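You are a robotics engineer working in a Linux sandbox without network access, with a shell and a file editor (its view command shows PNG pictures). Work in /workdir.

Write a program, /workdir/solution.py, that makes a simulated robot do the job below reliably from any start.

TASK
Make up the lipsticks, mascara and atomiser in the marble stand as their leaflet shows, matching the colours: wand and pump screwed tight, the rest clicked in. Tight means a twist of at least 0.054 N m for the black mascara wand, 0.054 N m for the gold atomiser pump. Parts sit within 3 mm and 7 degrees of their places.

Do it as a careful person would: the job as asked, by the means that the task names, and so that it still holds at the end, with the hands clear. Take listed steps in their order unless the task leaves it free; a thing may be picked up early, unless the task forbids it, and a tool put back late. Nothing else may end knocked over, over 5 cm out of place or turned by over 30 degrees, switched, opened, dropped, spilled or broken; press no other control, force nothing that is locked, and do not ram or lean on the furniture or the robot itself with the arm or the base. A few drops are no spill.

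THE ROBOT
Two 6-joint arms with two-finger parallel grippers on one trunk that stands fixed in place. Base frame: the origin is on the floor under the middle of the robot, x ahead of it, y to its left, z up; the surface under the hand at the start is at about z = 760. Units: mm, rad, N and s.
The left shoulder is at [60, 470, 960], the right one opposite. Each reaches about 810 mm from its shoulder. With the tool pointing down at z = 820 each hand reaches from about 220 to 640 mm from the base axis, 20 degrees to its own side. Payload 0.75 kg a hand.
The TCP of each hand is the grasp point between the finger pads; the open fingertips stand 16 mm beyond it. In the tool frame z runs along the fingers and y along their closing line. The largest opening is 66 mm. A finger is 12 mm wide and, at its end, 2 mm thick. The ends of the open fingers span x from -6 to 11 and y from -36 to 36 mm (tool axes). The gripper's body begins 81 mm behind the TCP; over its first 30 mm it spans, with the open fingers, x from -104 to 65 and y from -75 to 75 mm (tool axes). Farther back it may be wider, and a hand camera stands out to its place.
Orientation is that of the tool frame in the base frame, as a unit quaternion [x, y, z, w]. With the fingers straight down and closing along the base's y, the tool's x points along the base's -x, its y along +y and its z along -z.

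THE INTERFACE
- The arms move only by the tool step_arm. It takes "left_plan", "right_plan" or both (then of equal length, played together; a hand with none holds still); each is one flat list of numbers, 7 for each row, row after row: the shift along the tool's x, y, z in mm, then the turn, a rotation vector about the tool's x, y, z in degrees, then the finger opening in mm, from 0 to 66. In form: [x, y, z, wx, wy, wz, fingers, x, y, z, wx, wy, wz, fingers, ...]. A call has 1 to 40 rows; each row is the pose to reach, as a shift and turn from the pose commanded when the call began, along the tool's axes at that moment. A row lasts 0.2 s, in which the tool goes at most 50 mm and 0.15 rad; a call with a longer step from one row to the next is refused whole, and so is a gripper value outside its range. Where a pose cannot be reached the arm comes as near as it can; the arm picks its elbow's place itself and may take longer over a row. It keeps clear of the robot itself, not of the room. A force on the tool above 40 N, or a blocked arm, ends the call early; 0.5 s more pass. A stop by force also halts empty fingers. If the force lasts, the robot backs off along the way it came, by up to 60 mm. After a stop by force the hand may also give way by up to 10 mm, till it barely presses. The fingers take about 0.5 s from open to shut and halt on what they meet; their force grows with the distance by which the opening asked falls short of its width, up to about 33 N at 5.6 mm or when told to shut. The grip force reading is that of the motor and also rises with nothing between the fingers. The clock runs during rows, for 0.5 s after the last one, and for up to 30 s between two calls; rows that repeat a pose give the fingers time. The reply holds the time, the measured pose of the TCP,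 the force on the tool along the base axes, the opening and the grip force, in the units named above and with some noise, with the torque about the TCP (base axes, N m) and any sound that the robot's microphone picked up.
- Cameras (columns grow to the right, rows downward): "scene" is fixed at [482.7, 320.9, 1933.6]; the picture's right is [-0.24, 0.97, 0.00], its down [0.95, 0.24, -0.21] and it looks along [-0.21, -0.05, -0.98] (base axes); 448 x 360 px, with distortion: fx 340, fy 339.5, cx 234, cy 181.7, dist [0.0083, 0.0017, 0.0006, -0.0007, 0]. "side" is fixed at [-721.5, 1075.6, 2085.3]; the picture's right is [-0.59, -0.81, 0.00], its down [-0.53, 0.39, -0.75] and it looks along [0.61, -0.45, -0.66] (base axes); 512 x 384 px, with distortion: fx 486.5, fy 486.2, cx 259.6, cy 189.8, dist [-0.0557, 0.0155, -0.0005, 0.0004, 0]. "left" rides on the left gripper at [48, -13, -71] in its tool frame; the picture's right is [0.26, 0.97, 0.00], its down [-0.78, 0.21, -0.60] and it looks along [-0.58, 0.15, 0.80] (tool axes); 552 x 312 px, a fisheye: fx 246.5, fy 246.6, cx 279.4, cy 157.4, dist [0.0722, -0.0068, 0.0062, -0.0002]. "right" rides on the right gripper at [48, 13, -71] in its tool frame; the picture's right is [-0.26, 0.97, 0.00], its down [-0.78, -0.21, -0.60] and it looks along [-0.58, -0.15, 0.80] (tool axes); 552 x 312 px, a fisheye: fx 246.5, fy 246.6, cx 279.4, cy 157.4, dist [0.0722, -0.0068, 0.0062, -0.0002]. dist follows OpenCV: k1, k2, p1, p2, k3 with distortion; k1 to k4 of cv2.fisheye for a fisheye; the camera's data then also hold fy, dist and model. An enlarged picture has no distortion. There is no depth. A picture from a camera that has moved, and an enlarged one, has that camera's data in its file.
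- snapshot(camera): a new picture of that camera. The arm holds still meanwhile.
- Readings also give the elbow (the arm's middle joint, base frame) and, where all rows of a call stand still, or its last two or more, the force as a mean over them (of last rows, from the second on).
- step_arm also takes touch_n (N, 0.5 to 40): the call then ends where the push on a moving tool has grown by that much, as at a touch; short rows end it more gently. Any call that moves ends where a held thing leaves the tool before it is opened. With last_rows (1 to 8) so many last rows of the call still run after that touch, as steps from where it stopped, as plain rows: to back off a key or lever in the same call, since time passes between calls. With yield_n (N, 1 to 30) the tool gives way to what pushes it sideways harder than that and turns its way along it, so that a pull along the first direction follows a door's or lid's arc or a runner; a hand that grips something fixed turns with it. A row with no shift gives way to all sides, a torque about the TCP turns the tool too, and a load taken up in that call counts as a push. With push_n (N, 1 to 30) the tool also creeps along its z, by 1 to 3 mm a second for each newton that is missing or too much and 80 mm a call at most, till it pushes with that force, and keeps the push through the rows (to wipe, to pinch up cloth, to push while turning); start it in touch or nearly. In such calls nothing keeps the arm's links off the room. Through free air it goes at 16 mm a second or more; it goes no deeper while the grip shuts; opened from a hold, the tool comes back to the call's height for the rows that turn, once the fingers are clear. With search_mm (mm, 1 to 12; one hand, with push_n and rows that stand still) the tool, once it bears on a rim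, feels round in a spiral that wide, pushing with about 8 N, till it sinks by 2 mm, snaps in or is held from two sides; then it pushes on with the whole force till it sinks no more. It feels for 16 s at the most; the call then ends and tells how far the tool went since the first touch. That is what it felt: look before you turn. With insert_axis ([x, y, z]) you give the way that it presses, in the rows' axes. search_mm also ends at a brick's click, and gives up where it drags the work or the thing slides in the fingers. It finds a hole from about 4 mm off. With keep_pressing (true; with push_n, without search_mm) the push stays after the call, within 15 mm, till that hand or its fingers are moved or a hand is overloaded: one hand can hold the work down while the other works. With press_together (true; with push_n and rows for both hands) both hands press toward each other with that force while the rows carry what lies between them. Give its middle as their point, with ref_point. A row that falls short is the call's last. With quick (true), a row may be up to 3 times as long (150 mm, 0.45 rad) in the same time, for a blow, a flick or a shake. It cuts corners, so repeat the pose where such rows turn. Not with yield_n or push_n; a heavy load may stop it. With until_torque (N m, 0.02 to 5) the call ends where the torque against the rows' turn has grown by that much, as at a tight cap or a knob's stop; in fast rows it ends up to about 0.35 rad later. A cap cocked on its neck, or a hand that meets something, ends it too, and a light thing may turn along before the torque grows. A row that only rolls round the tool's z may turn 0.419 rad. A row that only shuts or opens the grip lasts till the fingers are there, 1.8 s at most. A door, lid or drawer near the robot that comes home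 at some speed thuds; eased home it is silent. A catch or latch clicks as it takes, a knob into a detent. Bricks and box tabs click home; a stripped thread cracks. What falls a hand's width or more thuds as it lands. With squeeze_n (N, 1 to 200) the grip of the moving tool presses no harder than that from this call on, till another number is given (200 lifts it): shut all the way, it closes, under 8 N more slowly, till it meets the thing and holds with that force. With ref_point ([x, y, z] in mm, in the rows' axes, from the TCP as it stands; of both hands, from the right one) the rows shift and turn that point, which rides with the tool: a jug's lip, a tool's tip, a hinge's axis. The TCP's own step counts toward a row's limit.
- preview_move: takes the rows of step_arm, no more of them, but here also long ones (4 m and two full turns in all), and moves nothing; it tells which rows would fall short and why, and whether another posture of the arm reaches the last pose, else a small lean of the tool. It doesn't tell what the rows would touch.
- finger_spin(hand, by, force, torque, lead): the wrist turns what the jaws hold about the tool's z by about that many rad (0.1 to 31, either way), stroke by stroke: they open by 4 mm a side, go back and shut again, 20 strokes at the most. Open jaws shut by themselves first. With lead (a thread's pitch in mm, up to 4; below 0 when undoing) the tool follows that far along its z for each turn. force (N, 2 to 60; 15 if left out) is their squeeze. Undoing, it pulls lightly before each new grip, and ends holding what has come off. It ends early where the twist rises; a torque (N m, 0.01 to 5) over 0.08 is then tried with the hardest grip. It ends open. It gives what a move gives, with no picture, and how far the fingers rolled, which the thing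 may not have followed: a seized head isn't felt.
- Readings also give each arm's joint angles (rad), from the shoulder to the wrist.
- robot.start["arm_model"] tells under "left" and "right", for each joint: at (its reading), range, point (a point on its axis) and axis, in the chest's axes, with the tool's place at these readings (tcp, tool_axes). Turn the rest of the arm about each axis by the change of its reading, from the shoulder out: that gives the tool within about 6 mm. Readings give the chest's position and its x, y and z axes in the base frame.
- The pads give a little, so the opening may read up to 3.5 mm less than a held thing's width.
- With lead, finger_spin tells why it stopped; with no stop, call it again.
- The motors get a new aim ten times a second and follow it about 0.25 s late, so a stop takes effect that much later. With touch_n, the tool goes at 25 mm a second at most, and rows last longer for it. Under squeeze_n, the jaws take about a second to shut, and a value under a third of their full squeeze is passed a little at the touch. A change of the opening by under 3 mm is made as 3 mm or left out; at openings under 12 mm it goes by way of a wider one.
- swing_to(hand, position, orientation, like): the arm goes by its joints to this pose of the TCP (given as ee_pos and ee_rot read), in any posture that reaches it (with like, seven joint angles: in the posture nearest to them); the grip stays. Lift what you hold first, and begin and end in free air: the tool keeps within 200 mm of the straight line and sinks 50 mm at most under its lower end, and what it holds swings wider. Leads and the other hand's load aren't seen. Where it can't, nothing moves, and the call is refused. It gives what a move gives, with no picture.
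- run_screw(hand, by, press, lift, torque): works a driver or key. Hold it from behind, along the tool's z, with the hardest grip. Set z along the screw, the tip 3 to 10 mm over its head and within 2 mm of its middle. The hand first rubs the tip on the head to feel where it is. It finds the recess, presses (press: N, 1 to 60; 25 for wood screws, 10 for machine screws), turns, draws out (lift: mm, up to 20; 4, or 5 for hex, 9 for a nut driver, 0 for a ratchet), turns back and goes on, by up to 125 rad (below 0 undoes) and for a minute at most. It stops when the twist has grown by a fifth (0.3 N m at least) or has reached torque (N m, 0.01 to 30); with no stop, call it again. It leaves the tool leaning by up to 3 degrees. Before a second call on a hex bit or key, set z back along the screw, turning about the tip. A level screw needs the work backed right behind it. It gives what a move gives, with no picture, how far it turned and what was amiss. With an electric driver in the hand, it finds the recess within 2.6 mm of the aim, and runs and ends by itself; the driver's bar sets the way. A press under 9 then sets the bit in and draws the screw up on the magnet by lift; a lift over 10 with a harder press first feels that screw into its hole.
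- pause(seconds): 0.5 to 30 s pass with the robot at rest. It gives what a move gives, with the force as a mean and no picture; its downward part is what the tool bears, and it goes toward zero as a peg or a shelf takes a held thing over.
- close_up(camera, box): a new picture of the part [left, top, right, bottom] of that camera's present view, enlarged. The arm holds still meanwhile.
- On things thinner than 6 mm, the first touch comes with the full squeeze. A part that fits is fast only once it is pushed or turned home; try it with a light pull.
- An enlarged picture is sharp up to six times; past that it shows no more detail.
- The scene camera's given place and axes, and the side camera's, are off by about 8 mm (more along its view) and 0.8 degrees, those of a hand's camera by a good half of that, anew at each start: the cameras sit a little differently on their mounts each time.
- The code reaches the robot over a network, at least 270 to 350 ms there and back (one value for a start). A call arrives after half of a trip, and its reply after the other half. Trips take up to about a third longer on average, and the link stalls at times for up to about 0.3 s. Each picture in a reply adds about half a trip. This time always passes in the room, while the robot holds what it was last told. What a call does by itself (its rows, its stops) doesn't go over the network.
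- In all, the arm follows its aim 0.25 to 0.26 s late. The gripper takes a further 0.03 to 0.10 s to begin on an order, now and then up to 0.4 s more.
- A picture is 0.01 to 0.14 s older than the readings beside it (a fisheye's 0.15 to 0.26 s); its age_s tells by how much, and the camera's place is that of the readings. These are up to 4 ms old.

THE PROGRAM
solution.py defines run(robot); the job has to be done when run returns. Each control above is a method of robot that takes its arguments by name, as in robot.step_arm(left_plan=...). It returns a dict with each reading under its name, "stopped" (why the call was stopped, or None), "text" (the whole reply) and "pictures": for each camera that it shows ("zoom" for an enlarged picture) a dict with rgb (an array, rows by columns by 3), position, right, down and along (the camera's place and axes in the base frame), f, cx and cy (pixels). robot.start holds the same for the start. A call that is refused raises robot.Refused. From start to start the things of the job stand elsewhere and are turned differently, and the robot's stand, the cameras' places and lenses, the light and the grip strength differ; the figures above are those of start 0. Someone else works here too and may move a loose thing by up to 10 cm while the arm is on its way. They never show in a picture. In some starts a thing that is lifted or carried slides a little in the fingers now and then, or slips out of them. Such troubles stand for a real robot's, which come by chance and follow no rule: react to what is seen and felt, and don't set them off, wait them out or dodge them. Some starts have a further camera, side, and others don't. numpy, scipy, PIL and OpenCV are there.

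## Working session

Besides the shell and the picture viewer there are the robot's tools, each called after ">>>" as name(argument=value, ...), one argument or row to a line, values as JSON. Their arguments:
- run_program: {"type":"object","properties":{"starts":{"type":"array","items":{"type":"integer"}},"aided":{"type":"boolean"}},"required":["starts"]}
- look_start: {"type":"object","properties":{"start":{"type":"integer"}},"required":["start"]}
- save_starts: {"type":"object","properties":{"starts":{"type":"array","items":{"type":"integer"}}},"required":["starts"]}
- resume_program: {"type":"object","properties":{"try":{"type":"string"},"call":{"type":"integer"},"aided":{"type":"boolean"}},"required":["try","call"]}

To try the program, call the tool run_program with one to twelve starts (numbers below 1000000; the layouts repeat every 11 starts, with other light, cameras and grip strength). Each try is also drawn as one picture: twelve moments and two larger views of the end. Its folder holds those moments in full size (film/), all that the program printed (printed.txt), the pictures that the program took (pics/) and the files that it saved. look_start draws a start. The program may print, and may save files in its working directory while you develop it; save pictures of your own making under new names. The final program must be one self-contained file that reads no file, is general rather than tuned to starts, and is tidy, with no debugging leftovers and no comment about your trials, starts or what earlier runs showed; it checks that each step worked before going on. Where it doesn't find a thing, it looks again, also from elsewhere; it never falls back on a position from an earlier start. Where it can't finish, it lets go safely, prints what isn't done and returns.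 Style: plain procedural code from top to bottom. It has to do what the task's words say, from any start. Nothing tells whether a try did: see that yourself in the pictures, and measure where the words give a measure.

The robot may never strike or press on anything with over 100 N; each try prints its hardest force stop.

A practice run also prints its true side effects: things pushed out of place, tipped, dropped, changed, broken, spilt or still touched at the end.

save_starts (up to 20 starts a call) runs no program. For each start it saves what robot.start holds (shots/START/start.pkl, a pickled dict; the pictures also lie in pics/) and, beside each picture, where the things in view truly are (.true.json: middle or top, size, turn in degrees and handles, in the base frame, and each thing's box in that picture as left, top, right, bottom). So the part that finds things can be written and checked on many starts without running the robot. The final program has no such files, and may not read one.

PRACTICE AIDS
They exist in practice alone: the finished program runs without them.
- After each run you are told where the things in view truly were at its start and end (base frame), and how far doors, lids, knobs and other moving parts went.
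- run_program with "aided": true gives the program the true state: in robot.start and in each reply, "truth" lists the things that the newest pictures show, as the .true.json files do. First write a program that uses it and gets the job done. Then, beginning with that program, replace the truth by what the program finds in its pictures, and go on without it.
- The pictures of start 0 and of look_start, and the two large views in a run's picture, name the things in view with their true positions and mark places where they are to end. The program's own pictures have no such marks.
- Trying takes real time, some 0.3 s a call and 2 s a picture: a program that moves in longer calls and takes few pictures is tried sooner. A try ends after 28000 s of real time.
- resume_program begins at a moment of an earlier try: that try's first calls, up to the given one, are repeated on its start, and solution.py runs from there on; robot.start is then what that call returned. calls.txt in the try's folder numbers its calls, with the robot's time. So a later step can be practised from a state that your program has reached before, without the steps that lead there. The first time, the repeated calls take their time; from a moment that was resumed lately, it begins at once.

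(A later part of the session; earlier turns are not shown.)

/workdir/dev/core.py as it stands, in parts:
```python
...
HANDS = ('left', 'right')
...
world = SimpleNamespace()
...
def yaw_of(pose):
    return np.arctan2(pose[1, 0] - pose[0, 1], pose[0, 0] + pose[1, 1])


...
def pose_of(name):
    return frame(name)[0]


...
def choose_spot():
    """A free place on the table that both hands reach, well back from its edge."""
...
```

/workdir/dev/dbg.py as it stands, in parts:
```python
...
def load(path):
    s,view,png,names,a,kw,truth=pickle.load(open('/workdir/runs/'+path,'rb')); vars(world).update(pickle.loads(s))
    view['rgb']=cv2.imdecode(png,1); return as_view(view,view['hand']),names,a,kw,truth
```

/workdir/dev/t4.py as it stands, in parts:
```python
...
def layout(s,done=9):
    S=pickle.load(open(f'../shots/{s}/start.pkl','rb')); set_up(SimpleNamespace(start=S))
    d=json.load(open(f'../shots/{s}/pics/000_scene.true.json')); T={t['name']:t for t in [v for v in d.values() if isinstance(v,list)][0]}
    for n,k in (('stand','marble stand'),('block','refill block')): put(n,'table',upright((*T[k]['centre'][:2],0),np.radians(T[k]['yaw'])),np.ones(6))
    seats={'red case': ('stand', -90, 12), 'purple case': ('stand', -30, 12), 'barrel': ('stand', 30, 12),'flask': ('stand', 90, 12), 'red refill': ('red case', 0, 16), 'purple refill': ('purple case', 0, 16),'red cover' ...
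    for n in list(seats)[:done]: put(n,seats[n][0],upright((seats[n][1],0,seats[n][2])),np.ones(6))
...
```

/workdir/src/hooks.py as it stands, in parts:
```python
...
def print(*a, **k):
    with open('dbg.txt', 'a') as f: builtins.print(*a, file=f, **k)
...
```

```bash
cd /workdir/src; cat 60_steps.py
```

```text
# ---------------------------------------------------------------- looking

FIXTURES = ('block', 'stand')


def kind(name):
    return name if name == 'teal cover' else name.split()[-1]


def other_hand(hand):
    return HANDS[hand == 'left']


def fixture_of(name):
    return next((fixture for fixture in FIXTURES if name in group(fixture)), None)


def scenery():
    return [name for fixture in FIXTURES if pose_of(fixture)[2, 3] > 0 for name in group(fixture)]


def middle_of(name):
    return carry(pose_of(name), (0, 0, SHAPES[name][-1].top / 2))


def observe(hand, name, point=None, spread=6, half=100):
    """Takes a picture and corrects the belief by it. Gives the share of each thing's outline that it shows."""
    view = take_view(hand, point, half)
    return fit(view, [*(other for other in scenery() if other != name), name], spread)


def expect(shares, name, least):
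    if shares[name] < least:
        raise Trouble(f'the {name} is not where it was')


def look_at_held(viewer, name):
    """Finds how the part lies in the fingers, allowing for more and more sliding until its outline fits."""
    view, before, tries = take_view(viewer, middle_of(name)), remember(), []
    for slide in (1, 3, 6):
        recall(before)
        doubt(name, slide * np.array([1, 0.5, 2, .02, .03, .01]), GRIP_HEIGHTS[kind(name)])
        tries.append((fit(view, [name], spread=5 + 3 * slide)[name] - 0.02 * slide, remember()))
        if tries[-1][0] > 0.3:
            break
    recall(max(tries, key=lambda tried: tried[0])[1])


# ---------------------------------------------------------------- taking and setting down

PAD = np.array([2.5, 0, TIP_Z - 6])  # the point between the pads that is put on a part's axis
GRIP_HEIGHTS = {'case': 32, 'refill': 39, 'cover': 33, 'barrel': 48, 'neck': 18, 'wand': 78, 'flask': 43, 'pump': 65,
                'teal cover': 17}
TRAVEL_Z = 902.0  # the height of the tool at which it, and a standing part in it, clear all that stands about
PARKS = {'right': pointing((330, -220, 935), 0.5), 'left': pointing((370, 300, 935), -0.3)}


def aloft(tool):
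    return raised(tool, max(0, TRAVEL_Z - tool[2, 3]))


def skyline():
    return max([TABLE_Z] + [pose_of(name)[2, 3] + SHAPES[name][-1].top for name in scenery()])


def travel(hand, *goals):
    """Goes straight up until the hand and its load clear all that stands about, then through the goals."""
    rise = max([0] + [skyline() + 10 - pose_of(name)[2, 3] for name in group(hand)[1:]])
    move(hand, aloft(raised(pose_of(hand), rise)), *goals)


def park(hand):
    if np.linalg.norm(difference(PARKS[hand], pose_of(hand))[:2]) > 25:
        travel(hand, raised(PARKS[hand], 50 * any(name in THREADED for name in group(hand))))


def heading_of(tool):
    return np.arctan2(tool[1, 2] - tool[1, 0], tool[0, 2] - tool[0, 0])


def bearing(hand, place):
    x, y = place[:2] - world.arms[hand].points[1, :2]
    return np.arctan2(y, x)


def width_at(name, height=None):
    return 2 * next(prism.half[0] for prism in SHAPES[name] if prism.top >= (height or GRIP_HEIGHTS[kind(name)]))


def hold(name, yaw, tilt, roll=0.0):
    """The tool's pose in the frame of a part that it holds."""
    return pointing((0, 0, GRIP_HEIGHTS[kind(name)]), yaw, tilt) @ rigid(turn=(0, 0, roll)) @ rigid(-PAD)


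def choose_hold(hand, name, tilts):
    """The best way for this hand to take the part, or None where it cannot."""
    part, options = pose_of(name), []
    for tilt in np.radians(tilts):
        for yaw in np.radians(np.arange(0, 360, 30 if SHAPES[name][0].round else 90)):
            tool = part @ hold(name, yaw, tilt)
            angles = joints_for(hand, tool)
            if angles is not None and angles[4] > 0.3 and joints_for(hand, aloft(tool)) is not None:
                room = clearance(tool, width_at(name) + 14, [name])
                facing = np.cos(yaw + yaw_of(part) - (0.5 if hand == 'right' else -0.3))
                if room > 0:
                    options.append((min(room, 5) + facing - 6 * tilt + min(angles[2], 1.0) * 4, yaw, tilt))
    return hold(name, *max(options)[1:]) if options else None


def choose_spot():
    """A free place on the table that both hands reach, well back from its edge."""
    spots = np.array([(x, y, TABLE_Z + 5) for x in range(280, 400, 10) for y in range(-60, 170, 10)], float)
    room = np.minimum(distance_to('block', spots), distance_to('stand', spots))
    right, left = (np.linalg.norm(spots[:, :2] - world.arms[hand].points[1, :2], axis=1) for hand in ('right', 'left'))
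    cost = 10 * (45 - room).clip(0) + 5 * (right - 590).clip(0) + 5 * (left - 555).clip(0) - spots[:, 0]
    return spots[cost.argmin()] - (0, 0, 5)


def check_place(hand, name):
    """Makes sure by a picture that a part which is about to be taken is still there."""
    view, before = take_view(hand), remember()
    shares = fit(view, scenery(), spread=6)
    if fixture_of(name) is None:
        doubt(name, (3, 3, 0, 0, 0, .05))
        shares = fit(view, [name], spread=15)
    if shares[fixture_of(name) or name] < 0.2:
        recall(before)
        raise Trouble(f'the {name} is not where it was')


def reach_round(hand, name, held):
    """Comes down over a part until it stands between the open fingers."""
    height = carry(held, PAD)[2]
    world.arms[hand].opening = width_at(name, height) + 14

    def goal(above):
        return raised(pose_of(name) @ held, above)

    park(other_hand(hand))
    travel(hand, aloft(goal(45)))
    check_place(hand, name)
    move(hand, goal(45))
    check_place(hand, name)
    top = SHAPES[name][-1].top - height + 12
    move(hand, goal(top), speed=10)
    observe(hand, name, spread=3)
    settle(hand, goal(top), PAD, 1.5)
    move(hand, goal(0), speed=6)
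    settle(hand, goal(0), PAD, 1.2, tries=3)
    print('at grasp', difference(goal(0), pose_of(hand)))


def take(hand, name, held):
    reach_round(hand, name, held)
    grip(hand, 0)
    if abs(world.arms[hand].gap - width_at(name) + 1.5) > 4:
        raise Trouble(f'the {hand} hand missed the {name}')
    if fixture_of(name):
        doubt(fixture_of(name), (1, 1, 0, 0, 0, .005))
    put(name, hand, inverse(pose_of(hand)) @ pose_of(name), (0.5, 0.8, 0.5, .02, .01, .03), GRIP_HEIGHTS[kind(name)])
    move(hand, raised(pose_of(hand), 12), speed=4)
    move(hand, raised(pose_of(hand), 65 if name in THREADED else 50), speed=15)
    look_at_held(hand, name)
    print('in hand', world.places[name][1][:3, 3], world.arms[hand].gap)


def tool_for(name, part):
    """The tool pose that brings a held part to this pose."""
    return part @ inverse(world.places[name][1])


def set_down(hand, name):
    """Stands the held part on the table for the left hand to take from above."""
    spot, options, inward = choose_spot(), [], 1 if hand == 'right' else -1
    for heading in inward * np.radians(np.arange(0, 121, 15)):
        yaw = heading - heading_of(tool_for(name, np.eye(4)))
        tool = tool_for(name, upright(spot, yaw))
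        if joints_for(hand, tool) is not None and joints_for(hand, aloft(tool)) is not None:
            options.append((min(clearance(tool, width_at(name) + 14, [name]), 5) + np.cos(heading - inward), yaw))
    if not options:
        raise Trouble(f'the {hand} hand cannot stand the {name} on the table')
    part = upright(spot, max(options)[1])
    park(other_hand(hand))
    move(hand, aloft(pose_of(hand)), aloft(tool_for(name, part)), raised(tool_for(name, part), 25))
    look_at_held(hand, name)
    observe(hand, name)
    move(hand, raised(tool_for(name, part), 8), speed=8)
    move(hand, raised(tool_for(name, part), -1.5), speed=3, touching=True)
    print('set down', difference(part, pose_of(name)))
    put(name, 'table', upright((*pose_of(name)[:2, 3], 0), yaw_of(pose_of(name))), (2, 2, 0.1, .002, .002, .05))
    grip(hand, width_at(name) + 14)
    move(hand, raised(pose_of(hand), 45), speed=10)
    check_place(hand, name)


# ---------------------------------------------------------------- putting the parts together

# For each part, in the leaflet's order: what takes it, where along that, and the heights of its foot there when it
# is home and when it meets the mouth.
SEATS = {'red case': ('stand', -90, 12, 34), 'purple case': ('stand', -30, 12, 34), 'barrel': ('stand', 30, 12, 34),
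         'flask': ('stand', 90, 12, 34), 'red refill': ('red case', 0, 16, 38), 'purple refill': ('purple case', 0, 16, 38),
         'red cover': ('red refill', 0, 22, 60), 'purple cover': ('purple refill', 0, 22, 60), 'neck': ('barrel', 0, 52, 60),
         'wand': ('neck', 0, -40, 20), 'pump': ('flask', 0, 8, 62), 'teal cover': ('pump', 0, 58, 73)}
THREADED = {'wand': 74, 'pump': 50}  # the height at which the fingers turn them
THREAD_LENGTH = 6
TIGHT = 0.054  # N m


def seat_pose(name, height, yaw=0.0):
    holder, along = SEATS[name][:2]
    return pose_of(holder) @ upright((along, 0, height), yaw)


def foot_of(name):
    """Where the part's foot is, from the axis of its seat."""
    return carry(inverse(seat_pose(name, 0)), pose_of(name)[:3, 3])


def rest_height(name):
    """How deep a part goes into its seat before it is pressed or screwed."""
    return SEATS[name][2] + (THREAD_LENGTH if name in THREADED else 0 if SEATS[name][0] == 'stand' else 1.5)


def facing_yaw(name):
    """The held part's turn on its seat at which the fingers stand in line with the row of sockets."""
    across = yaw_of(pose_of('stand')) - np.copysign(np.pi / 2, np.sin(yaw_of(pose_of('stand'))))
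    yaw = across - heading_of(tool_for(name, seat_pose(name, 0)))
    return yaw if SHAPES[name][0].round else np.round(yaw / (np.pi / 2)) * np.pi / 2


def bring_over(hand, name, yaw):
    def over(height):
        return tool_for(name, seat_pose(name, height, yaw))

    entry = SEATS[name][3]
    park(other_hand(hand))
    travel(hand, over(max(entry + 22, skyline() + 12 - seat_pose(name, 0)[2, 3])))
    look_at_held(hand, name)
    expect(observe(hand, name), 'stand', 0.2)
    move(hand, over(entry + 22), speed=15)
    expect(observe(hand, name), 'stand', 0.2)


def lower(hand, name, yaw, look):
    """Lowers the held part into its seat in short steps, drawing back and aiming anew whenever it meets something."""
    level, end, random = SEATS[name][3], rest_height(name), np.random.default_rng(0)

    def over(height, aside=(0, 0)):
        return tool_for(name, seat_pose(name, height, yaw) @ rigid((*aside, 0)))

    for attempt in range(10):
        aside = random.normal(0, 0.7, 2) * (attempt > 2)
        move(hand, over(level + 5), speed=6)
        look()
        if level == SEATS[name][3]:
            settle(hand, over(level + 3, aside), world.places[name][1][:3, 3], 0.8)
        print('  aimed', name, foot_of(name), np.degrees(lean_of(pose_of(name))).round(1))
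        stride = 5
        while level > end + 2.5:
            move(hand, over(max(level - stride, end - 1), aside), speed=3, touching=True)
            print('  lowered', foot_of(name))
            if foot_of(name)[2] > max(level - stride / 2, end + 2.5):
                break
            level, stride, aside = foot_of(name)[2], 9, (0, 0)
        else:
            return
        if SEATS[name][0] == 'stand' and level < SEATS[name][3] - 3:
            return  # it has entered, and slides down by itself once it is let go
    raise Trouble(f'the {name} does not go in')


def click_in(hand, name):
    """Presses the held part, harder and harder, until it is heard to click."""
    for force in (12, 22, 30, 36):
        if 'snap' not in world.heard:
            push(hand, force, pose_of(name)[:3, 3])
            print('  pushed', force, foot_of(name), world.heard)
    if 'snap' in world.heard:
        world.fast.add(name)
    relax(hand)


def let_go(hand, name):
    """Opens the fingers, draws back, and sees at what height the part has come to rest."""
    holder, along, home, _ = SEATS[name]
    yaw, height = yaw_of(inverse(pose_of(holder)) @ pose_of(name)), foot_of(name)[2]
    heights = [home] if name in world.fast else [rest_height(name), max(height, home)]
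    put(name, holder, upright((along, 0, height), yaw), np.ones(6))
    grip(hand, world.arms[hand].gap + 16)
    doubt('stand', (0.7, 0.7, 0, 0, 0, .004))
    move(hand, raised(pose_of(hand), 12), speed=4)
    move(hand, raised(pose_of(hand), 38), speed=15)
    view, before, tries = take_view(hand, middle_of(name), 130), remember(), []
    for height in heights:
        recall(before)
        put(name, holder, upright((along, 0, height), yaw), (0.3, 0.3, 0.3 if name in world.fast else 2, .01, .01, .02))
        tries.append((fit(view, [*(other for other in scenery() if other != name), name], spread=5)[name], remember()))
    recall(max(tries, key=lambda tried: tried[0])[1])
    print('seated', name, foot_of(name), [round(t[0], 2) for t in tries], truth_of(name))


def insert(hand, name):
    def look():
        doubt(name, (0.5, 0.2, 0.5, .005, .015, .005), GRIP_HEIGHTS[kind(name)])
        observe(hand, name, middle_of(name), spread=4)

    yaw = facing_yaw(name)
    bring_over(hand, name, yaw)
    mark('hover ' + name)
    world.heard.clear()
    lower(hand, name, yaw, look)
    if SEATS[name][0] != 'stand':
        click_in(hand, name)
    let_go(hand, name)


def slanted_turns(hand, name, part, held):
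    """The turns of a long part about its axis that the slanting tool can give it here: cost, turn and joints of each."""
    options, outward = [], 1 if hand == 'right' else -1
    for swerve in np.radians(np.arange(-45, 46, 7.5)):
        x, y = (part @ held)[:2, 2]
        yaw = bearing(hand, part[:3, 3]) + swerve - np.arctan2(y, x)
        tool = part @ upright((0, 0, 0), yaw) @ held
        low = joints_for(hand, tool)
        high = None if low is None else joints_for(hand, raised(tool, 80), low)
        if high is not None and min(low[4], high[4]) > 0.3 and np.abs(high - low).max() < 1 and high[2] > 0.75:
            room = clearance(tool, width_at(name) + 14, [name])
            if room > 3:
                ease = min(room, 10) / 10 + min(low[4], high[4], 0.5) + 3 * min(high[2], 1) + 0.3 * outward * swerve
                options.append((-ease, yaw, low))
    return options


def plan_transfer(name):
    """The wand and the pump don't stand by themselves, so one hand has to reach both places, by slanting the tool."""
    for tilt in np.radians(np.arange(30, 76, 5)):
        held = hold(name, 0, tilt, np.pi)
        for hand in HANDS:
            ends = slanted_turns(hand, name, seat_pose(name, SEATS[name][2]), held)
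            plans = [(cost + more + 0.3 * np.abs(first - last).max(), yaw)
                     for cost, yaw, first in slanted_turns(hand, name, pose_of(name), held) for more, _, last in ends]
            if plans:
                print('transfer', name, hand, np.degrees(tilt))
                return hand, upright((0, 0, 0), min(plans)[1]) @ held
    raise Trouble(f'neither hand reaches both the {name} and its seat')


def watch(hand, point):
    """Brings a hand's camera to where it sees this point from the side."""
    heading = bearing(hand, point)
    world.arms[hand].opening = WIDEST
    for distance in range(190, 400, 20):
        tool = pointing((*(point[:2] - distance * np.array([np.cos(heading), np.sin(heading)])), 915), heading, 0.4)
        angles = joints_for(hand, tool)
        if angles is not None and angles[2] > 0.8:
            return travel(hand, tool)
    raise Trouble(f'the {hand} hand cannot look at the stand')


def thread_in(hand, name):
    """Leads the stem into its bottle, while the other hand's camera watches from the side."""
    other = other_hand(hand)

    def look():
        doubt(name, (0.5, 0.2, 0.5, .005, .015, .005), GRIP_HEIGHTS[kind(name)])
        observe(other, name, carry(pose_of(name), (0, 0, 25)), spread=4, half=70)
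        observe(hand, name, middle_of(name), spread=3)

    ends = slanted_turns(hand, name, seat_pose(name, SEATS[name][2]), tool_for(name, np.eye(4)))
    if not ends:
        raise Trouble(f'the {hand} hand cannot bring the {name} to its seat')
    yaw = min((cost + 0.3 * np.abs(angles - true_angles(hand)).max(), yaw) for cost, yaw, angles in ends)[1]
    bring_over(hand, name, yaw)
    watch(other, seat_pose(name, 0)[:3, 3])
    observe(other, 'stand')
    look_at_held(other, name)
    mark('hover ' + name)
    lower(hand, name, yaw, look)
    let_go(hand, name)
    observe(other, name, middle_of(name), spread=4, half=70)
    print('  from the side', foot_of(name))


def screw_tight(name):
    """Turns the part in strokes of the wrist. The light squeeze limits the twist: once it is tight, the fingers slip."""
    hand, stroke, twists = 'left', 2.8, []
    arm, width, part = world.arms[hand], width_at(name, THREADED[name]), pose_of(name)
    held = pointing((0, 0, THREADED[name]), bearing(hand, part[:3, 3]) - yaw_of(part)) @ rigid((0, 0, -PAD[2]))
    reach_round(hand, name, held)
    relax(hand)
    mark('round ' + name)
    friction = np.mean([roll(hand, 0.2) for _ in range(6)])
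    for count in range(12):
        roll(hand, arm.angles[5] - stroke / 2)
        grip(hand, 0, squeeze=14 + 4 * max(0, count - 8))
        if abs(arm.gap - width) > 4:
            raise Trouble(f'the {hand} hand missed the {name}')
        for _ in range(5):
            twists.append(roll(hand, stroke / 5) - friction)
            if sum(twists[-5:]) / 5 > 1.6 * TIGHT:
                world.fast.add(name)
                break
        grip(hand, width + 10)
        print('  stroke', count, round(friction, 3), np.round(twists[-5:], 2), arm.gap)
        if name in world.fast:
            break
    holder, along, home, _ = SEATS[name]
    put(name, holder, upright((along, 0, home)), (0.3, 0.3, 2, .01, .01, .02))
    move(hand, raised(pose_of(hand), 50), speed=10)
    observe(hand, name, middle_of(name), spread=4)
    print('screwed', name, foot_of(name), truth_of(name))


def fetch(name):
    if name in THREADED:
        hand, held = plan_transfer(name)
        return take(hand, name, held)
    ways = [('left', (0,)), ('right', (15, 25, 35, 45)), ('left', (15, 25, 35, 45))]
    for hand, tilts in ways[holder_of(name) == 'block':]:
        held = choose_hold(hand, name, tilts)
        if held is not None:
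            return take(hand, name, held)
    raise Trouble(f'the {name} is out of reach')


def deliver(hand, name):
    if name in THREADED:
        thread_in(hand, name)
    elif hand == 'left' and world.places[name][1][2, 2] < -0.97:
        insert(hand, name)
    else:
        set_down(hand, name)


def advance(name):
    """Does the next step for a part, going by where it is."""
    holder = holder_of(name)
    if holder in HANDS:
        deliver(holder, name)
    elif holder != SEATS[name][0] or foot_of(name)[2] > rest_height(name) + 3:
        fetch(name)
    elif holder == 'stand':
        world.fast.add(name)
    elif name in THREADED:
        screw_tight(name)
    else:
        fetch(name)
```

```bash
cd /workdir/src; cat 70_job.py hooks.py x1.py x2.py build.sh; ls ../runs ../dev; cat ../dev/t4.py ../dev/dbg.py
```

```text
# ---------------------------------------------------------------- finding what is not where it was

LOOKOUTS = [('right', pointing((370, -95, 965))), ('left', pointing((420, 180, 950))),
            ('right', pointing((345, -20, 930), 0.5)), ('left', pointing((380, 110, 920), -0.5)),
            ('right', pointing((470, -220, 930), -0.3)), ('left', pointing((500, 300, 930), 0.3)),
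            ('right', pointing((290, 40, 920), 1.5)), ('left', pointing((300, -10, 920), -1.5)),
            ('right', pointing((470, -100, 910), 1.3)), ('left', pointing((490, 150, 910), -1.2))]
NOWHERE = upright((0, 0, -2000))


def views_about(place):
    """Pictures from one lookout after the other, the nearest to this place first, taken by empty hands."""
    for hand, tool in sorted(LOOKOUTS, key=lambda lookout: np.linalg.norm(lookout[1][:2, 3] - place[:2])):
        if len(group(hand)) == 1 and joints_for(hand, tool) is not None:
            park(other_hand(hand))
            world.arms[hand].opening = WIDEST
            travel(hand, tool)
            yield take_view(hand)


def locate_fixture(name, near):
    for view in views_about(near):
        before = remember()
        doubt(name, (3, 3, 0, 0, 0, .02))
        if fit(view, group(name), spread=10)[name] > 0.6:
            return
        recall(before)
        if find_fixture(view, name):
            return
    raise Trouble(f'the {name} is nowhere to be seen')


def stances(name):
    """The ways in which a part may rest on the table, each with its middle over the origin."""
    prisms = SHAPES[name]
    standing = [upright((0, 0, 0), yaw) for yaw in np.radians([0] if prisms[0].round else range(0, 90, 15))]
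    lying = rigid((-prisms[-1].top / 2, 0, max(prism.half[0] for prism in prisms)), (0, np.pi / 2, 0))
    return standing * (name not in THREADED), [upright((0, 0, 0), yaw) @ lying for yaw in np.radians(range(0, 360, 12))]


def locate_part(name):
    """Looks for a part in its pocket, on its seat and anywhere on the table, and checks each likely place closely."""
    near = pose_of(name)[:3, 3]
    holder, along = SEATS[name][:2]
    put(name, 'table', NOWHERE, np.ones(6))
    for view in views_about(near):
        fit(view, scenery(), spread=8)
        before, tries = remember(), []
        places = [('block', upright(POCKETS[name])), (holder, upright((along, 0, rest_height(name))))]
        for ways in filter(None, stances(name)):
            places += [('table', raised(pose, -TABLE_Z)) for pose in search_table(view, name, ways, 3)]
        for support, local in places:
            spread = (0.3, 0.3, 2, .01, .01, .02) if support != 'table' else (
                (3, 3, 0.1, .002, .002, .15) if lean_of(local) < 0.5 else (0.3, 3, 3, .15, .02, .02))
            put(name, support, local, spread, SHAPES[name][-1].top / 2)
            if fit(view, [name])[name] > 0.15:
                tries.append((fit(take_view(view['hand'], middle_of(name), 60), [name], spread=5)[name], remember()))
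                print('  candidate', support, middle_of(name), round(lean_of(local), 1), round(tries[-1][0], 2))
            recall(before)
        if tries and max(share for share, _ in tries) > 0.4:
            return recall(max(tries, key=lambda tried: tried[0])[1])
    raise Trouble(f'the {name} is nowhere to be seen')


def regroup(name):
    """After a mishap: draws the hands up, and finds out anew where things are."""
    for hand, arm in world.arms.items():
        if holder_of(name) == hand and arm.gap < 5:
            put(name, 'table', raised(pose_of(name), -TABLE_Z), np.ones(6))
        if holder_of(name) != hand:
            grip(hand, arm.gap + 16)
        travel(hand)
    for fixture in FIXTURES:
        locate_fixture(fixture, pose_of(fixture)[:3, 3] - (60, 0, 0))
    if holder_of(name) not in HANDS and name not in world.fast:
        locate_part(name)
        print('found', name, holder_of(name), middle_of(name), round(lean_of(pose_of(name)), 2), truth_of(name))


# ---------------------------------------------------------------- the job

def survey():
    """Finds how the cameras sit, where the block and the stand are, and with these how far the joints' readings err."""
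    for hand, tool in LOOKOUTS[:2]:
        move(hand, tool, speed=30)
    for (hand, tool), fixture in zip(LOOKOUTS, FIXTURES):
        views = []
        for opening in (22, 44, 66):
            grip(hand, opening)
            views.append((take_view(hand), world.arms[hand].gap))
        calibrate_mount(hand, views)
    for (hand, tool), fixture in zip(LOOKOUTS, FIXTURES):
        if not find_fixture(take_view(hand), fixture):
            locate_fixture(fixture, tool[:3, 3])
    for (hand, tool), fixture in zip(LOOKOUTS[2:], FIXTURES):
        park(other_hand(hand))
        travel(hand, tool)
        view = take_view(hand)
        fit(view, group(fixture), spread=10)
        fit(view, scenery(), spread=20)


def make_up(name):
    """Takes a part from wherever it is to its seat, going on from what is seen after each mishap."""
    unsure = False
    for _ in range(16):
        try:
            if unsure:
                regroup(name)
            unsure = False
            if name in world.fast:
                return
            advance(name)
        except (Trouble, world.robot.Refused) as trouble:
            print(f'{name}: {trouble}')
            unsure = True


# ---- development hooks
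import pickle, os, time, inspect
np.set_printoptions(suppress=True, linewidth=220, precision=2)
DBG = SimpleNamespace(calls=0, n=0, log=[], truth={}, verbose=True)
import builtins, traceback
def print(*a, **k):
    with open('dbg.txt', 'a') as f: builtins.print(*a, file=f, **k)
class Proxy:
    def __init__(self, robot): self._r = robot; self.start = robot.start; self.Refused = robot.Refused
    def __getattr__(self, k):
        f = getattr(self._r, k)
        def g(**kw):
            r = f(**kw); DBG.calls += 1
            for t in r.get('truth', []) or []:
                o = DBG.truth.get(t['name'])
                if o and any(w in t['name'] for w in ('red ', 'purple ', 'mascara', 'atomiser', 'marble', 'block')) and np.linalg.norm(np.subtract(o['centre'], t['centre'])) > 6 and not any(w in t['name'] for w in getattr(DBG, 'current', '-').split()[-1:]): print('   !!! MOVED #%d' % DBG.calls, t['name'], o['centre'], o['yaw'], '->', t['centre'], t['yaw'], t['tilt'])
                DBG.truth[t['name']] = t
            if 'left_ee_pos' in r: DBG.last = r
            DBG.log.append((DBG.calls, k, kw, {a: b for a, b in r.items() if a != 'pictures'}))
            if r.get('stopped') or any(w in r['text'] for w in ('click', 'thud', 'crack', 'sound', 'hear')): print('   #%d %s TEXT' % (DBG.calls, k), [l[:110] for l in r['text'].split('\n') if not l.startswith(('left_', 'right_', 'chest', 'clock', 'left joints', 'right joints'))])
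            return r
        return g
def draw(view, names, k=2):
    e = expected_edges(view, names)
    im = cv2.resize(view['rgb'][:, :, ::-1], None, fx=k, fy=k, interpolation=cv2.INTER_CUBIC)
    if len(e.pixels):
        off, st = find_edges(view, e.pixels, e.normals, 1.5 * view['zoom'])
        for uv, r, s in zip(e.pixels, off, st):
            cv2.circle(im, tuple(np.round(((uv + .5) * k - .5) * 16).astype(int).tolist()), 14, (0, 255, 0) if abs(r) < 0.6 * view['zoom'] and s > 2.5 else (255, 0, 255), -1, cv2.LINE_AA, 4)
    return im
def state():
    return pickle.dumps({k: v for k, v in vars(world).items() if k != 'robot'})
_fit = fit
def fit(view, names, *a, **kw):
    DBG.n += 1
    os.makedirs('fits', exist_ok=True)
    pickle.dump((state(), {k: v for k, v in view.items() if k not in ('smooth', 'rgb')}, cv2.imencode('.png', view['rgb'])[1], names, a, kw, dict(DBG.truth)), open(f'fits/{DBG.n:03d}.pkl', 'wb'))
    before = inverse(pose_of(view['hand'])) @ pose_of(names[-1])
    s = _fit(view, names, *a, **kw)
    d = inverse(before) @ inverse(pose_of(view['hand'])) @ pose_of(names[-1])
    print(f'  fit {DBG.n} #{DBG.calls} {view["hand"]} z{view["zoom"]:.1f} {names[-1]}({len(names)}) all {s["all"]:.2f} own {s[names[-1]]:.2f} B {s.get("block",-1):.2f} S {s.get("stand",-1):.2f} moved', d[:3, 3], np.degrees(turn_of(d)))
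    cv2.imwrite(f'fits/{DBG.n:03d}.jpg', draw(view, names, 2 if view['zoom'] < 1.1 else 1.3))
    return s
_run_path = run_path
def run_path(hand, path, *a, **options):
    q0 = true_angles(hand); r = _run_path(hand, path, *a, **options)
    if DBG.verbose: print(f'    #{DBG.calls} {hand} rows {len(path)} dq', np.round((path[-1] - q0) * 1000).astype(int), 'err', np.round((true_angles(hand) - path[-1]) * 1000).astype(int), difference(pose_of(hand), forward(hand, path[-1])[0])[:3].round(1), 'F', DBG.last[hand + '_ft_force'])
    return r
def truth_of(name):
    ws = {'teal cover': ['atomiser', 'cover']}.get(name, name.split())
    return [(t['centre'], t['tilt']) for n, t in DBG.truth.items() if all(w in n for w in ws)][:1]
def versus(name, ref):
    a, b = truth_of(name), truth_of(ref)
    return ('belief', (middle_of(name) - middle_of(ref)).round(1), np.degrees(lean_of(pose_of(name))).round(1), 'truth', np.subtract(a[0][0], b[0][0]), a[0][1], b[0][1]) if a and b else ()
def mark(tag):
    pickle.dump((DBG.calls, state()), open(f'state_{DBG.calls}.pkl', 'wb')); print('== MARK', tag, 'call', DBG.calls)
def restore(robot, path):
    DBG.calls, s = pickle.load(open('/workdir/runs/' + path, 'rb')); vars(world).update(pickle.loads(s)); world.robot = robot; world.heard = []; world.fast = getattr(world, "fast", set())
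    for h in HANDS: world.arms[h].lens = {k: v for k, v in pickle.load(open('/workdir/shots/0/start.pkl', 'rb'))['pictures'][h].items()} if not hasattr(world.arms[h], 'lens') else world.arms[h].lens
def run(robot):
    try: experiment(Proxy(robot))
    except Exception as e: print(traceback.format_exc()); builtins.print('EXC', repr(e))
    finally: pickle.dump(DBG.log, open('log.pkl', 'wb'))
def experiment(robot):
    DBG.verbose = False
    set_up(robot); survey(); mark('surveyed')
    for name in SEATS:
        DBG.current = name
        make_up(name); mark(f'done {name} {name in world.fast}')
        if name not in world.fast: break
    for hand in HANDS: park(hand)
    builtins.print('not done:', [name for name in SEATS if name not in world.fast])
def experiment(robot):
    DBG.verbose = False; DBG.current='wand'
    restore(robot,'022_start2/state_441.pkl'); DBG.calls=616
    take_reading(robot.start); world.arms['left'].lead=np.array([2,0,7,-3,-2,-20])/1000
    grip('left',34); put('wand','neck',upright((0,0,-40)),(.3,.3,.5,.01,.01,.02)); move('left',raised(pose_of('left'),50),speed=10)
    observe('left','wand')
    for name in ('pump','teal cover'):
        DBG.current=name
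        for i in range(8):
            if name not in world.fast: advance(name); mark(f'{name} {holder_of(name)}')
    park('left'); park('right')
#!/bin/sh
# usage: build.sh [extra dev files]
cd /workdir/src && cat [1-9]0_*.py "$@" > /workdir/solution.py && cat [1-9]0_*.py > /workdir/dev/core.py
../dev:
a1.py
a2.py
a3.py
a4.py
a5.py
a6.py
a7.py
a8.py
base.py
core.py
dbg.py
e1.py
e2.py
t1.py
t2.py
t3.py
t4.py
t5.py
t6.py
t7.py
t8.py
t9.py
tl.py
views_left.pkl
views_right.pkl
vis.py

../runs:
002_start1
003_start5
004_start1
005_start1
005_start2
006_start1
006_start2
006_start3
007_start1
007_start4
008_start0
009_start0
010_start0
011_start0
012_start0
013_start0
014_start0
014_start1
014_start2
015_start0
015_start1
015_start2
016_start2
017_start2
018_start2
019_start3
019_start4
019_start5
019_start6
020_start2
021_start2
022_start2
023_start2
024_start2
025_start2
026_start2
027_start2
028_start2
029_start6
029_start7
from dbg import *
def layout(s,done=9):
    S=pickle.load(open(f'../shots/{s}/start.pkl','rb')); set_up(SimpleNamespace(start=S))
    d=json.load(open(f'../shots/{s}/pics/000_scene.true.json')); T={t['name']:t for t in [v for v in d.values() if isinstance(v,list)][0]}
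    for n,k in (('stand','marble stand'),('block','refill block')): put(n,'table',upright((*T[k]['centre'][:2],0),np.radians(T[k]['yaw'])),np.ones(6))
    seats={'red case': ('stand', -90, 12), 'purple case': ('stand', -30, 12), 'barrel': ('stand', 30, 12),'flask': ('stand', 90, 12), 'red refill': ('red case', 0, 16), 'purple refill': ('purple case', 0, 16),'red cover': ('red refill', 0, 22), 'purple cover': ('purple refill', 0, 22), 'neck': ('barrel', 0, 52),'wand':('barrel',0,12)}
    for n in list(seats)[:done]: put(n,seats[n][0],upright((seats[n][1],0,seats[n][2])),np.ones(6))
def ik(hand,tool):
    best=None; p=carry(tool,(0,0,-200))-world.arms[hand].points[1]
    w=np.arctan2(p[1],p[0])*(1 if hand=='right' else -1); out=[]
    for q in ([w,.3,1.3,0,1.4,0],[w,.3,1.3,1.4,.8,-1.4],[w,.3,1.3,-1.4,.8,1.4],[w,.3,1.3,0,-.6,0],[w,.3,1.3,0,.6,3],[w,.3,1.3,0,-.6,3]):
        a=joints_for(hand,tool,np.array(q,float))
        if a is not None and not any(np.abs(a-b).max()<.01 for b in out): out.append(a)
    return sorted(out,key=lambda a:abs(a[3]))
if __name__=='__main__':
  for name,h,done in (('wand',56,9),('pump',51,10)):
    for s in range(11):
        layout(s,done); print(name,s,pose_of(name)[:2,3],end=': ')
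        for roll in (0,np.pi):
          for tilt in (50,65,80):
            o=[]
            for yaw in range(-30,100,10):
                tool=upright(pose_of(name)[:3,3])@pointing((0,0,h),np.radians(yaw),np.radians(tilt))@rigid(turn=(0,0,roll))@rigid(-PAD)
                a=ik('right',tool)
                if a: o.append((round(clearance(tool,33,[name]),1),yaw,round(a[0][4],1)))
            print(f'r{roll:.0f}t{tilt}',tuple(map(float,max(o))) if o else None,end=' ')
        print()
import core, pickle, time, sys, json, glob
from core import *
np.set_printoptions(suppress=True, linewidth=200, precision=2)
def draw(view,names,k=2):
    e=expected_edges(view,names)
    im=cv2.resize(view['rgb'][:,:,::-1],None,fx=k,fy=k,interpolation=cv2.INTER_CUBIC)
    if len(e.pixels):
        off,st=find_edges(view,e.pixels,e.normals,1.5*view['zoom'])
        for uv,r,s in zip(e.pixels,off,st):
            cv2.circle(im,tuple(np.round(((uv+.5)*k-.5)*16).astype(int).tolist()),14,(0,255,0) if abs(r)<0.6*view['zoom'] and s>2.5 else (255,0,255),-1,cv2.LINE_AA,4)
    return im
def tile(ims,c,path='/tmp/m.png'):
    H=max(i.shape[0] for i in ims);W=max(i.shape[1] for i in ims)
    ims=[np.pad(i,((0,H-i.shape[0]),(0,W-i.shape[1]),(0,0))) for i in ims]; ims+=[ims[0]*0]*(-len(ims)%c)
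    cv2.imwrite(path,np.vstack([np.hstack(ims[r:r+c]) for r in range(0,len(ims),c)]))
def load(path):
    s,view,png,names,a,kw,truth=pickle.load(open('/workdir/runs/'+path,'rb')); vars(world).update(pickle.loads(s))
    view['rgb']=cv2.imdecode(png,1); return as_view(view,view['hand']),names,a,kw,truth
```

```bash
cd /workdir/runs; grep -n "MOVED\|is not where\|TEXT" 0*/dbg.txt | grep -v "snap" | cut -c1-220 | awk -F: '{c[$1]++; if (c[$1]<=4) print}' | head -50; sed -n '412,420p' 029_start7/calls.txt | cut -c1-260; python3 - <<'E'
import pickle,numpy as np
L=pickle.load(open('/workdir/runs/029_start7/log.pkl','rb'))
for n,k,kw,r in L[402:420]:
    t=[(t['centre'],t['tilt']) for t in r.get('truth',[]) or [] if 'purple' in t['name'] and 'cover' in t['name']]
    print(n,k,list(kw)[:1],r.get('clock'),r.get('left_ee_pos'),r.get('right_ee_pos'),r.get('right_finger_gap'),t)
E
```

```text
015_start0/dbg.txt:39:   #57 step_arm TEXT ['the left tool went since the first touch: [0.3, 0.0, -5.8]', 'stopped in row 3 (left hand): it sank and bears again, or is held from two sides; the commanded pose is now th']
015_start0/dbg.txt:114:   #143 step_arm TEXT ['the left tool went since the first touch: [2.8, -1.3, -5.7]', 'stopped in row 3 (left hand): it sank and bears again, or is held from two sides; the commanded pose is now th
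015_start0/dbg.txt:152:   #185 step_arm TEXT ['the left tool went since the first touch: [-4.4, 6.5, -16.3]', 'stopped in row 3 (left hand): it sank and bears again, or is held from two sides; the commanded pose is now t
015_start1/dbg.txt:41:   #63 step_arm TEXT ['stops so far: 1, the hardest at 45 N', 'stopped in row 6 (left hand): the force on the tool passed its limit at 45 N (the readings are from after the ']
015_start1/dbg.txt:77:   #106 step_arm TEXT ['the left tool went since the first touch: [0.9, -0.8, -5.9]', 'stops so far: 1, the hardest at 45 N', 'stopped in row 3 (left hand): it sank and bears again, or is held from 
015_start1/dbg.txt:115:   #145 step_arm TEXT ['the left tool went since the first touch: [-0.6, -0.2, -17.0]', 'stops so far: 1, the hardest at 45 N', 'stopped in row 3 (left hand): it sank and bears again, or is held fr
015_start1/dbg.txt:153:   #185 step_arm TEXT ['the left tool went since the first touch: [0.6, -0.5, -17.0]', 'stops so far: 1, the hardest at 45 N', 'stopped in row 3 (left hand): it sank and bears again, or is held fro
015_start2/dbg.txt:39:   #57 step_arm TEXT ['the left tool went since the first touch: [-1.1, 0.4, -5.5]', 'stopped in row 3 (left hand): it sank and bears again, or is held from two sides; the commanded pose is now th']
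015_start2/dbg.txt:77:   #99 step_arm TEXT ['the left tool went since the first touch: [-2.7, 2.4, -15.5]', 'stopped in row 3 (left hand): it sank and bears again, or is held from two sides; the commanded pose is now th'
015_start2/dbg.txt:115:   #144 step_arm TEXT ['the left tool went since the first touch: [1.5, -0.5, -17.0]', 'stopped in row 3 (left hand): it sank and bears again, or is held from two sides; the commanded pose is now t
015_start2/dbg.txt:153:   #183 step_arm TEXT ['the left tool went since the first touch: [1.7, -0.2, -16.5]', 'stopped in row 3 (left hand): it sank and bears again, or is held from two sides; the commanded pose is now t
019_start3/dbg.txt:25:   !!! MOVED #52 lipstick cap [738.0, 206.0, 806.0] 174.0 -> [737.0, 181.0, 816.0] 172.0 0
019_start3/dbg.txt:26:   !!! MOVED #53 lipstick cap [737.0, 181.0, 816.0] 172.0 -> [738.0, 206.0, 806.0] 174.0 0
019_start3/dbg.txt:27:   !!! MOVED #53 lipstick cap [738.0, 206.0, 806.0] 174.0 -> [737.0, 181.0, 816.0] 172.0 0
019_start3/dbg.txt:30:   !!! MOVED #54 lipstick cap [737.0, 181.0, 816.0] 172.0 -> [738.0, 206.0, 806.0] 174.0 0
019_start4/dbg.txt:25:   !!! MOVED #53 lipstick cap [738.0, 206.0, 806.0] 174.0 -> [737.0, 181.0, 816.0] 172.0 0
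019_start4/dbg.txt:26:   !!! MOVED #54 lipstick cap [737.0, 181.0, 816.0] 172.0 -> [738.0, 206.0, 806.0] 174.0 0
019_start4/dbg.txt:27:   !!! MOVED #54 lipstick cap [738.0, 206.0, 806.0] 174.0 -> [737.0, 181.0, 816.0] 172.0 0
019_start4/dbg.txt:30:   !!! MOVED #55 lipstick cap [737.0, 181.0, 816.0] 172.0 -> [738.0, 206.0, 806.0] 174.0 0
019_start5/dbg.txt:25:   !!! MOVED #51 lipstick cap [738.0, 206.0, 806.0] 174.0 -> [737.0, 181.0, 816.0] 172.0 0
019_start5/dbg.txt:26:   !!! MOVED #52 lipstick cap [737.0, 181.0, 816.0] 172.0 -> [738.0, 206.0, 806.0] 174.0 0
019_start5/dbg.txt:27:   !!! MOVED #52 lipstick cap [738.0, 206.0, 806.0] 174.0 -> [737.0, 181.0, 816.0] 172.0 0
019_start5/dbg.txt:30:   !!! MOVED #53 lipstick cap [737.0, 181.0, 816.0] 172.0 -> [738.0, 206.0, 806.0] 174.0 0
019_start6/dbg.txt:25:   !!! MOVED #51 lipstick cap [738.0, 206.0, 806.0] 174.0 -> [737.0, 181.0, 816.0] 172.0 0
019_start6/dbg.txt:26:   !!! MOVED #52 lipstick cap [737.0, 181.0, 816.0] 172.0 -> [738.0, 206.0, 806.0] 174.0 0
019_start6/dbg.txt:27:   !!! MOVED #52 lipstick cap [738.0, 206.0, 806.0] 174.0 -> [737.0, 181.0, 816.0] 172.0 0
019_start6/dbg.txt:30:   !!! MOVED #53 lipstick cap [737.0, 181.0, 816.0] 172.0 -> [738.0, 206.0, 806.0] 174.0 0
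020_start2/dbg.txt:12:   !!! MOVED #397 black mascara wand [480.0, -124.0, 825.0] -101.0 -> [480.0, -124.0, 833.0] -101.0 0
020_start2/dbg.txt:14:   !!! MOVED #398 black mascara wand [480.0, -124.0, 833.0] -101.0 -> [478.0, -122.0, 895.0] -101.0 1
020_start2/dbg.txt:19:   !!! MOVED #400 black mascara wand [478.0, -122.0, 896.0] -101.0 -> [473.0, 186.0, 917.0] -50.0 4
023_start2/dbg.txt:9:   #450 finger_spin TEXT ['fingers rolled: 0.0', 'strokes: 0', 'stopped: the grip shut on nothing']
023_start2/dbg.txt:12:   #452 finger_spin TEXT ['fingers rolled: 0.297', 'strokes: 3', 'stopped: it turns too hard, or the strokes slip, at about 0.62 N m']
023_start2/dbg.txt:15:   #454 finger_spin TEXT ['stopped: the force on the tool changed by as much as was asked; the commanded pose is now the measured one', 'fingers rolled: 0.14', 'strokes: 1']
025_start2/dbg.txt:32:   #497 step_arm TEXT ['stopped in row 4 (left hand): the held thing left the tool; the commanded pose is now the measured one']
025_start2/dbg.txt:36:   !!! MOVED #503 white mascara neck [471.0, 192.0, 834.0] -5.0 -> [476.0, 188.0, 835.0] -4.0 5
025_start2/dbg.txt:37:   !!! MOVED #504 purple lipstick cover [451.0, 254.0, 834.0] -49.0 -> [451.0, 248.0, 832.0] -49.0 2
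025_start2/dbg.txt:38:   !!! MOVED #505 red lipstick case [433.0, 304.0, 791.0] 19.0 -> [439.0, 306.0, 796.0] 19.0 10
029_start7/dbg.txt:254:purple cover: the purple cover is not where it was
412 680.6 s step_arm
413 680.9 s snapshot
414 685.5 s step_arm
415 688.8 s step_arm
416 689.1 s snapshot
417 691.2 s step_arm
418 691.6 s snapshot
419 693.2 s step_arm
420 695.0 s step_arm
403 step_arm ['right_plan'] 666.2 [368.9, 301.2, 940.8] [369.8, 3.1, 815.1] 21.0 [([370.0, 2.0, 795.0], 0)]
404 step_arm ['right_plan'] 668.0 [368.8, 301.2, 940.9] [369.2, 1.4, 864.9] 21.0 [([369.0, 0.0, 845.0], 1)]
405 close_up ['camera'] None None None None [([369.0, 0.0, 845.0], 1)]
406 step_arm ['right_plan'] 672.2 [368.7, 301.1, 941.0] [296.3, 72.8, 828.5] 21.0 [([297.0, 72.0, 808.0], 2)]
407 close_up ['camera'] None None None None [([297.0, 72.0, 808.0], 2)]
408 snapshot ['camera'] None None None None [([297.0, 72.0, 808.0], 2)]
409 step_arm ['right_plan'] 675.0 [368.6, 301.1, 941.1] [296.2, 69.4, 810.7] 21.0 [([297.0, 68.0, 790.0], 2)]
410 step_arm ['right_plan'] 676.9 [368.5, 301.2, 941.3] [296.5, 70.0, 802.1] 21.0 [([298.0, 69.0, 782.0], 2)]
411 step_arm ['right_plan'] 678.6 [368.5, 301.2, 941.4] [296.8, 69.9, 802.2] 36.0 [([299.0, 69.0, 782.0], 0)]
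412 step_arm ['right_plan'] 680.6 [368.5, 301.2, 941.4] [296.7, 68.6, 843.0] 36.0 [([299.0, 69.0, 782.0], 0)]
413 snapshot ['camera'] None None None None [([299.0, 69.0, 782.0], 0)]
414 step_arm ['right_plan'] 685.5 [368.4, 301.1, 941.6] [327.8, -219.4, 940.6] 36.0 [([299.0, 69.0, 782.0], 0)]
415 step_arm ['left_plan'] 688.8 [301.4, 72.7, 897.5] [327.6, -219.8, 940.6] 36.0 [([299.0, 69.0, 782.0], 0)]
416 snapshot ['camera'] None None None None [([299.0, 69.0, 782.0], 0)]
417 step_arm ['left_plan'] 691.2 [302.5, 66.5, 847.2] [327.6, -220.1, 940.5] 36.0 [([344.0, 117.0, 772.0], 88)]
418 snapshot ['camera'] None None None None [([347.0, 120.0, 771.0], 89)]
419 step_arm ['left_plan'] 693.2 [302.1, 66.8, 845.4] [327.5, -220.2, 940.6] 36.0 [([347.0, 120.0, 771.0], 89)]
420 step_arm ['left_plan'] 695.0 [302.5, 67.8, 901.7] [327.5, -220.4, 940.6] 36.0 [([347.0, 120.0, 771.0], 89)]
```

```bash
cd /workdir/dev; python3 - <<'E'
from t4 import *
layout(7,7)
for h in HANDS:
    a=world.arms[h]; print(a.limits.T); print(a.points); print(a.axes); print(a.zero); print(a.tool)
for s in range(11):
    layout(s,0); print(s, pose_of('block')[:2,3], np.degrees(yaw_of(pose_of('block'))).round(), pose_of('stand')[:2,3], np.degrees(yaw_of(pose_of('stand'))).round(), choose_spot())
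d=json.load(open('../shots/7/pics/000_scene.true.json'))
for t in [v for v in d.values() if isinstance(v,list)][0]: print(t['name'],t['centre'],t.get('size'))
E
grep -n "moved\|disturb\|someone" -i ../runs/029_start7/printed.txt | head -5; tail -5 ../runs/029_start7/printed.txt | cut -c1-400
```

```text
[[-3.05 -1.82  0.03 -3.05 -1.83 -3.05]
 [ 3.05  1.22  3.11  3.05  2.2   3.05]]
[[  60.1  470.   912. ]
 [  60.1  470.   960. ]
 [ 117.2  371.7 1243.9]
 [ 217.3  199.5 1261.8]
 [ 267.4  113.4 1270.7]
 [ 266.2  115.2 1166. ]]
[[ 0.    0.   -1.  ]
 [ 0.86  0.5   0.  ]
 [ 0.86  0.5   0.  ]
 [-0.5   0.86 -0.09]
 [ 0.86  0.5  -0.  ]
 [ 0.01 -0.02  1.  ]]
[1.04 0.18 1.3  0.   1.68 1.04]
[[  -1.      0.     -0.01  265.1 ]
 [   0.      1.      0.02  116.9 ]
 [   0.01    0.02   -1.   1071.  ]
 [   0.      0.      0.      1.  ]]
[[-3.05 -1.82  0.03 -3.05 -1.83 -3.05]
 [ 3.05  1.22  3.11  3.05  2.2   3.05]]
[[  60.1 -470.   911.9]
 [  60.1 -470.   960. ]
 [ 153.8 -385.4 1238.6]
 [ 301.7 -251.8 1222.4]
 [ 375.7 -185.  1214.3]
 [ 374.  -186.4 1109.6]]
[[ 0.    0.    1.  ]
 [-0.67  0.74  0.  ]
 [-0.67  0.74  0.  ]
 [ 0.74  0.67 -0.08]
 [-0.67  0.74  0.  ]
 [-0.02 -0.01 -1.  ]]
[0.73 0.23 1.42 0.   1.51 0.73]
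[[  -1.     -0.01   -0.02  372.5 ]
 [  -0.01    1.     -0.01 -187.6 ]
 [   0.02   -0.01   -1.   1014.6 ]
 [   0.      0.      0.      1.  ]]
0 [430. -91.] -71.0 [481. 190.] -119.0 [340.  50. 760.]
1 [ 409. -100.] -82.0 [422. 166.] -68.0 [340.  50. 760.]
2 [432. -81.] -101.0 [462. 220.] -71.0 [320.  30. 760.]
3 [431. -91.] -104.0 [465. 187.] -93.0 [330.  50. 760.]
4 [379. -93.] -94.0 [458. 171.] -83.0 [300.  70. 760.]
5 [ 414. -104.] -78.0 [474. 163.] -112.0 [340.  50. 760.]
6 [408. -94.] -104.0 [485. 178.] -108.0 [310.  50. 760.]
7 [383. -83.] -85.0 [475. 176.] -105.0 [300.  70. 760.]
8 [405. -85.] -87.0 [482. 173.] -66.0 [300.  70. 760.]
9 [425. -88.] -78.0 [437. 180.] -117.0 [320.  50. 760.]
10 [409. -98.] -88.0 [437. 180.] -92.0 [320.  60. 760.]
marble stand [475.0, 176.0, 777.0] [240.0, 64.0, 34.0]
red lipstick case [326.0, -118.0, 784.0] [24.0, 24.0, 38.0]
purple lipstick case [430.0, 9.0, 784.0] [24.0, 24.0, 38.0]
black mascara barrel [436.0, -49.0, 795.0] [20.0, 20.0, 60.0]
teal atomiser flask [389.0, -170.0, 796.0] [28.0, 28.0, 62.0]
red lipstick refill [378.0, -54.0, 795.0] [16.0, 16.0, 60.0]
purple lipstick refill [320.0, -60.0, 795.0] [16.0, 16.0, 60.0]
red lipstick cover [315.0, -2.0, 786.0] [23.0, 23.0, 43.0]
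purple lipstick cover [372.0, 3.0, 786.0] [23.0, 23.0, 43.0]
white mascara neck [331.0, -175.0, 775.0] [15.0, 15.0, 20.0]
black mascara wand [441.0, -107.0, 825.0] [21.0, 21.0, 90.0]
gold atomiser pump [447.0, -164.0, 820.0] [21.0, 21.0, 73.0]
teal atomiser cover [383.0, -112.0, 776.0] [21.0, 21.0, 22.0]
refill block [383.0, -83.0, 794.0] [224.0, 170.0, 68.0]
not done: ['purple cover', 'neck', 'wand', 'pump', 'teal cover']
```

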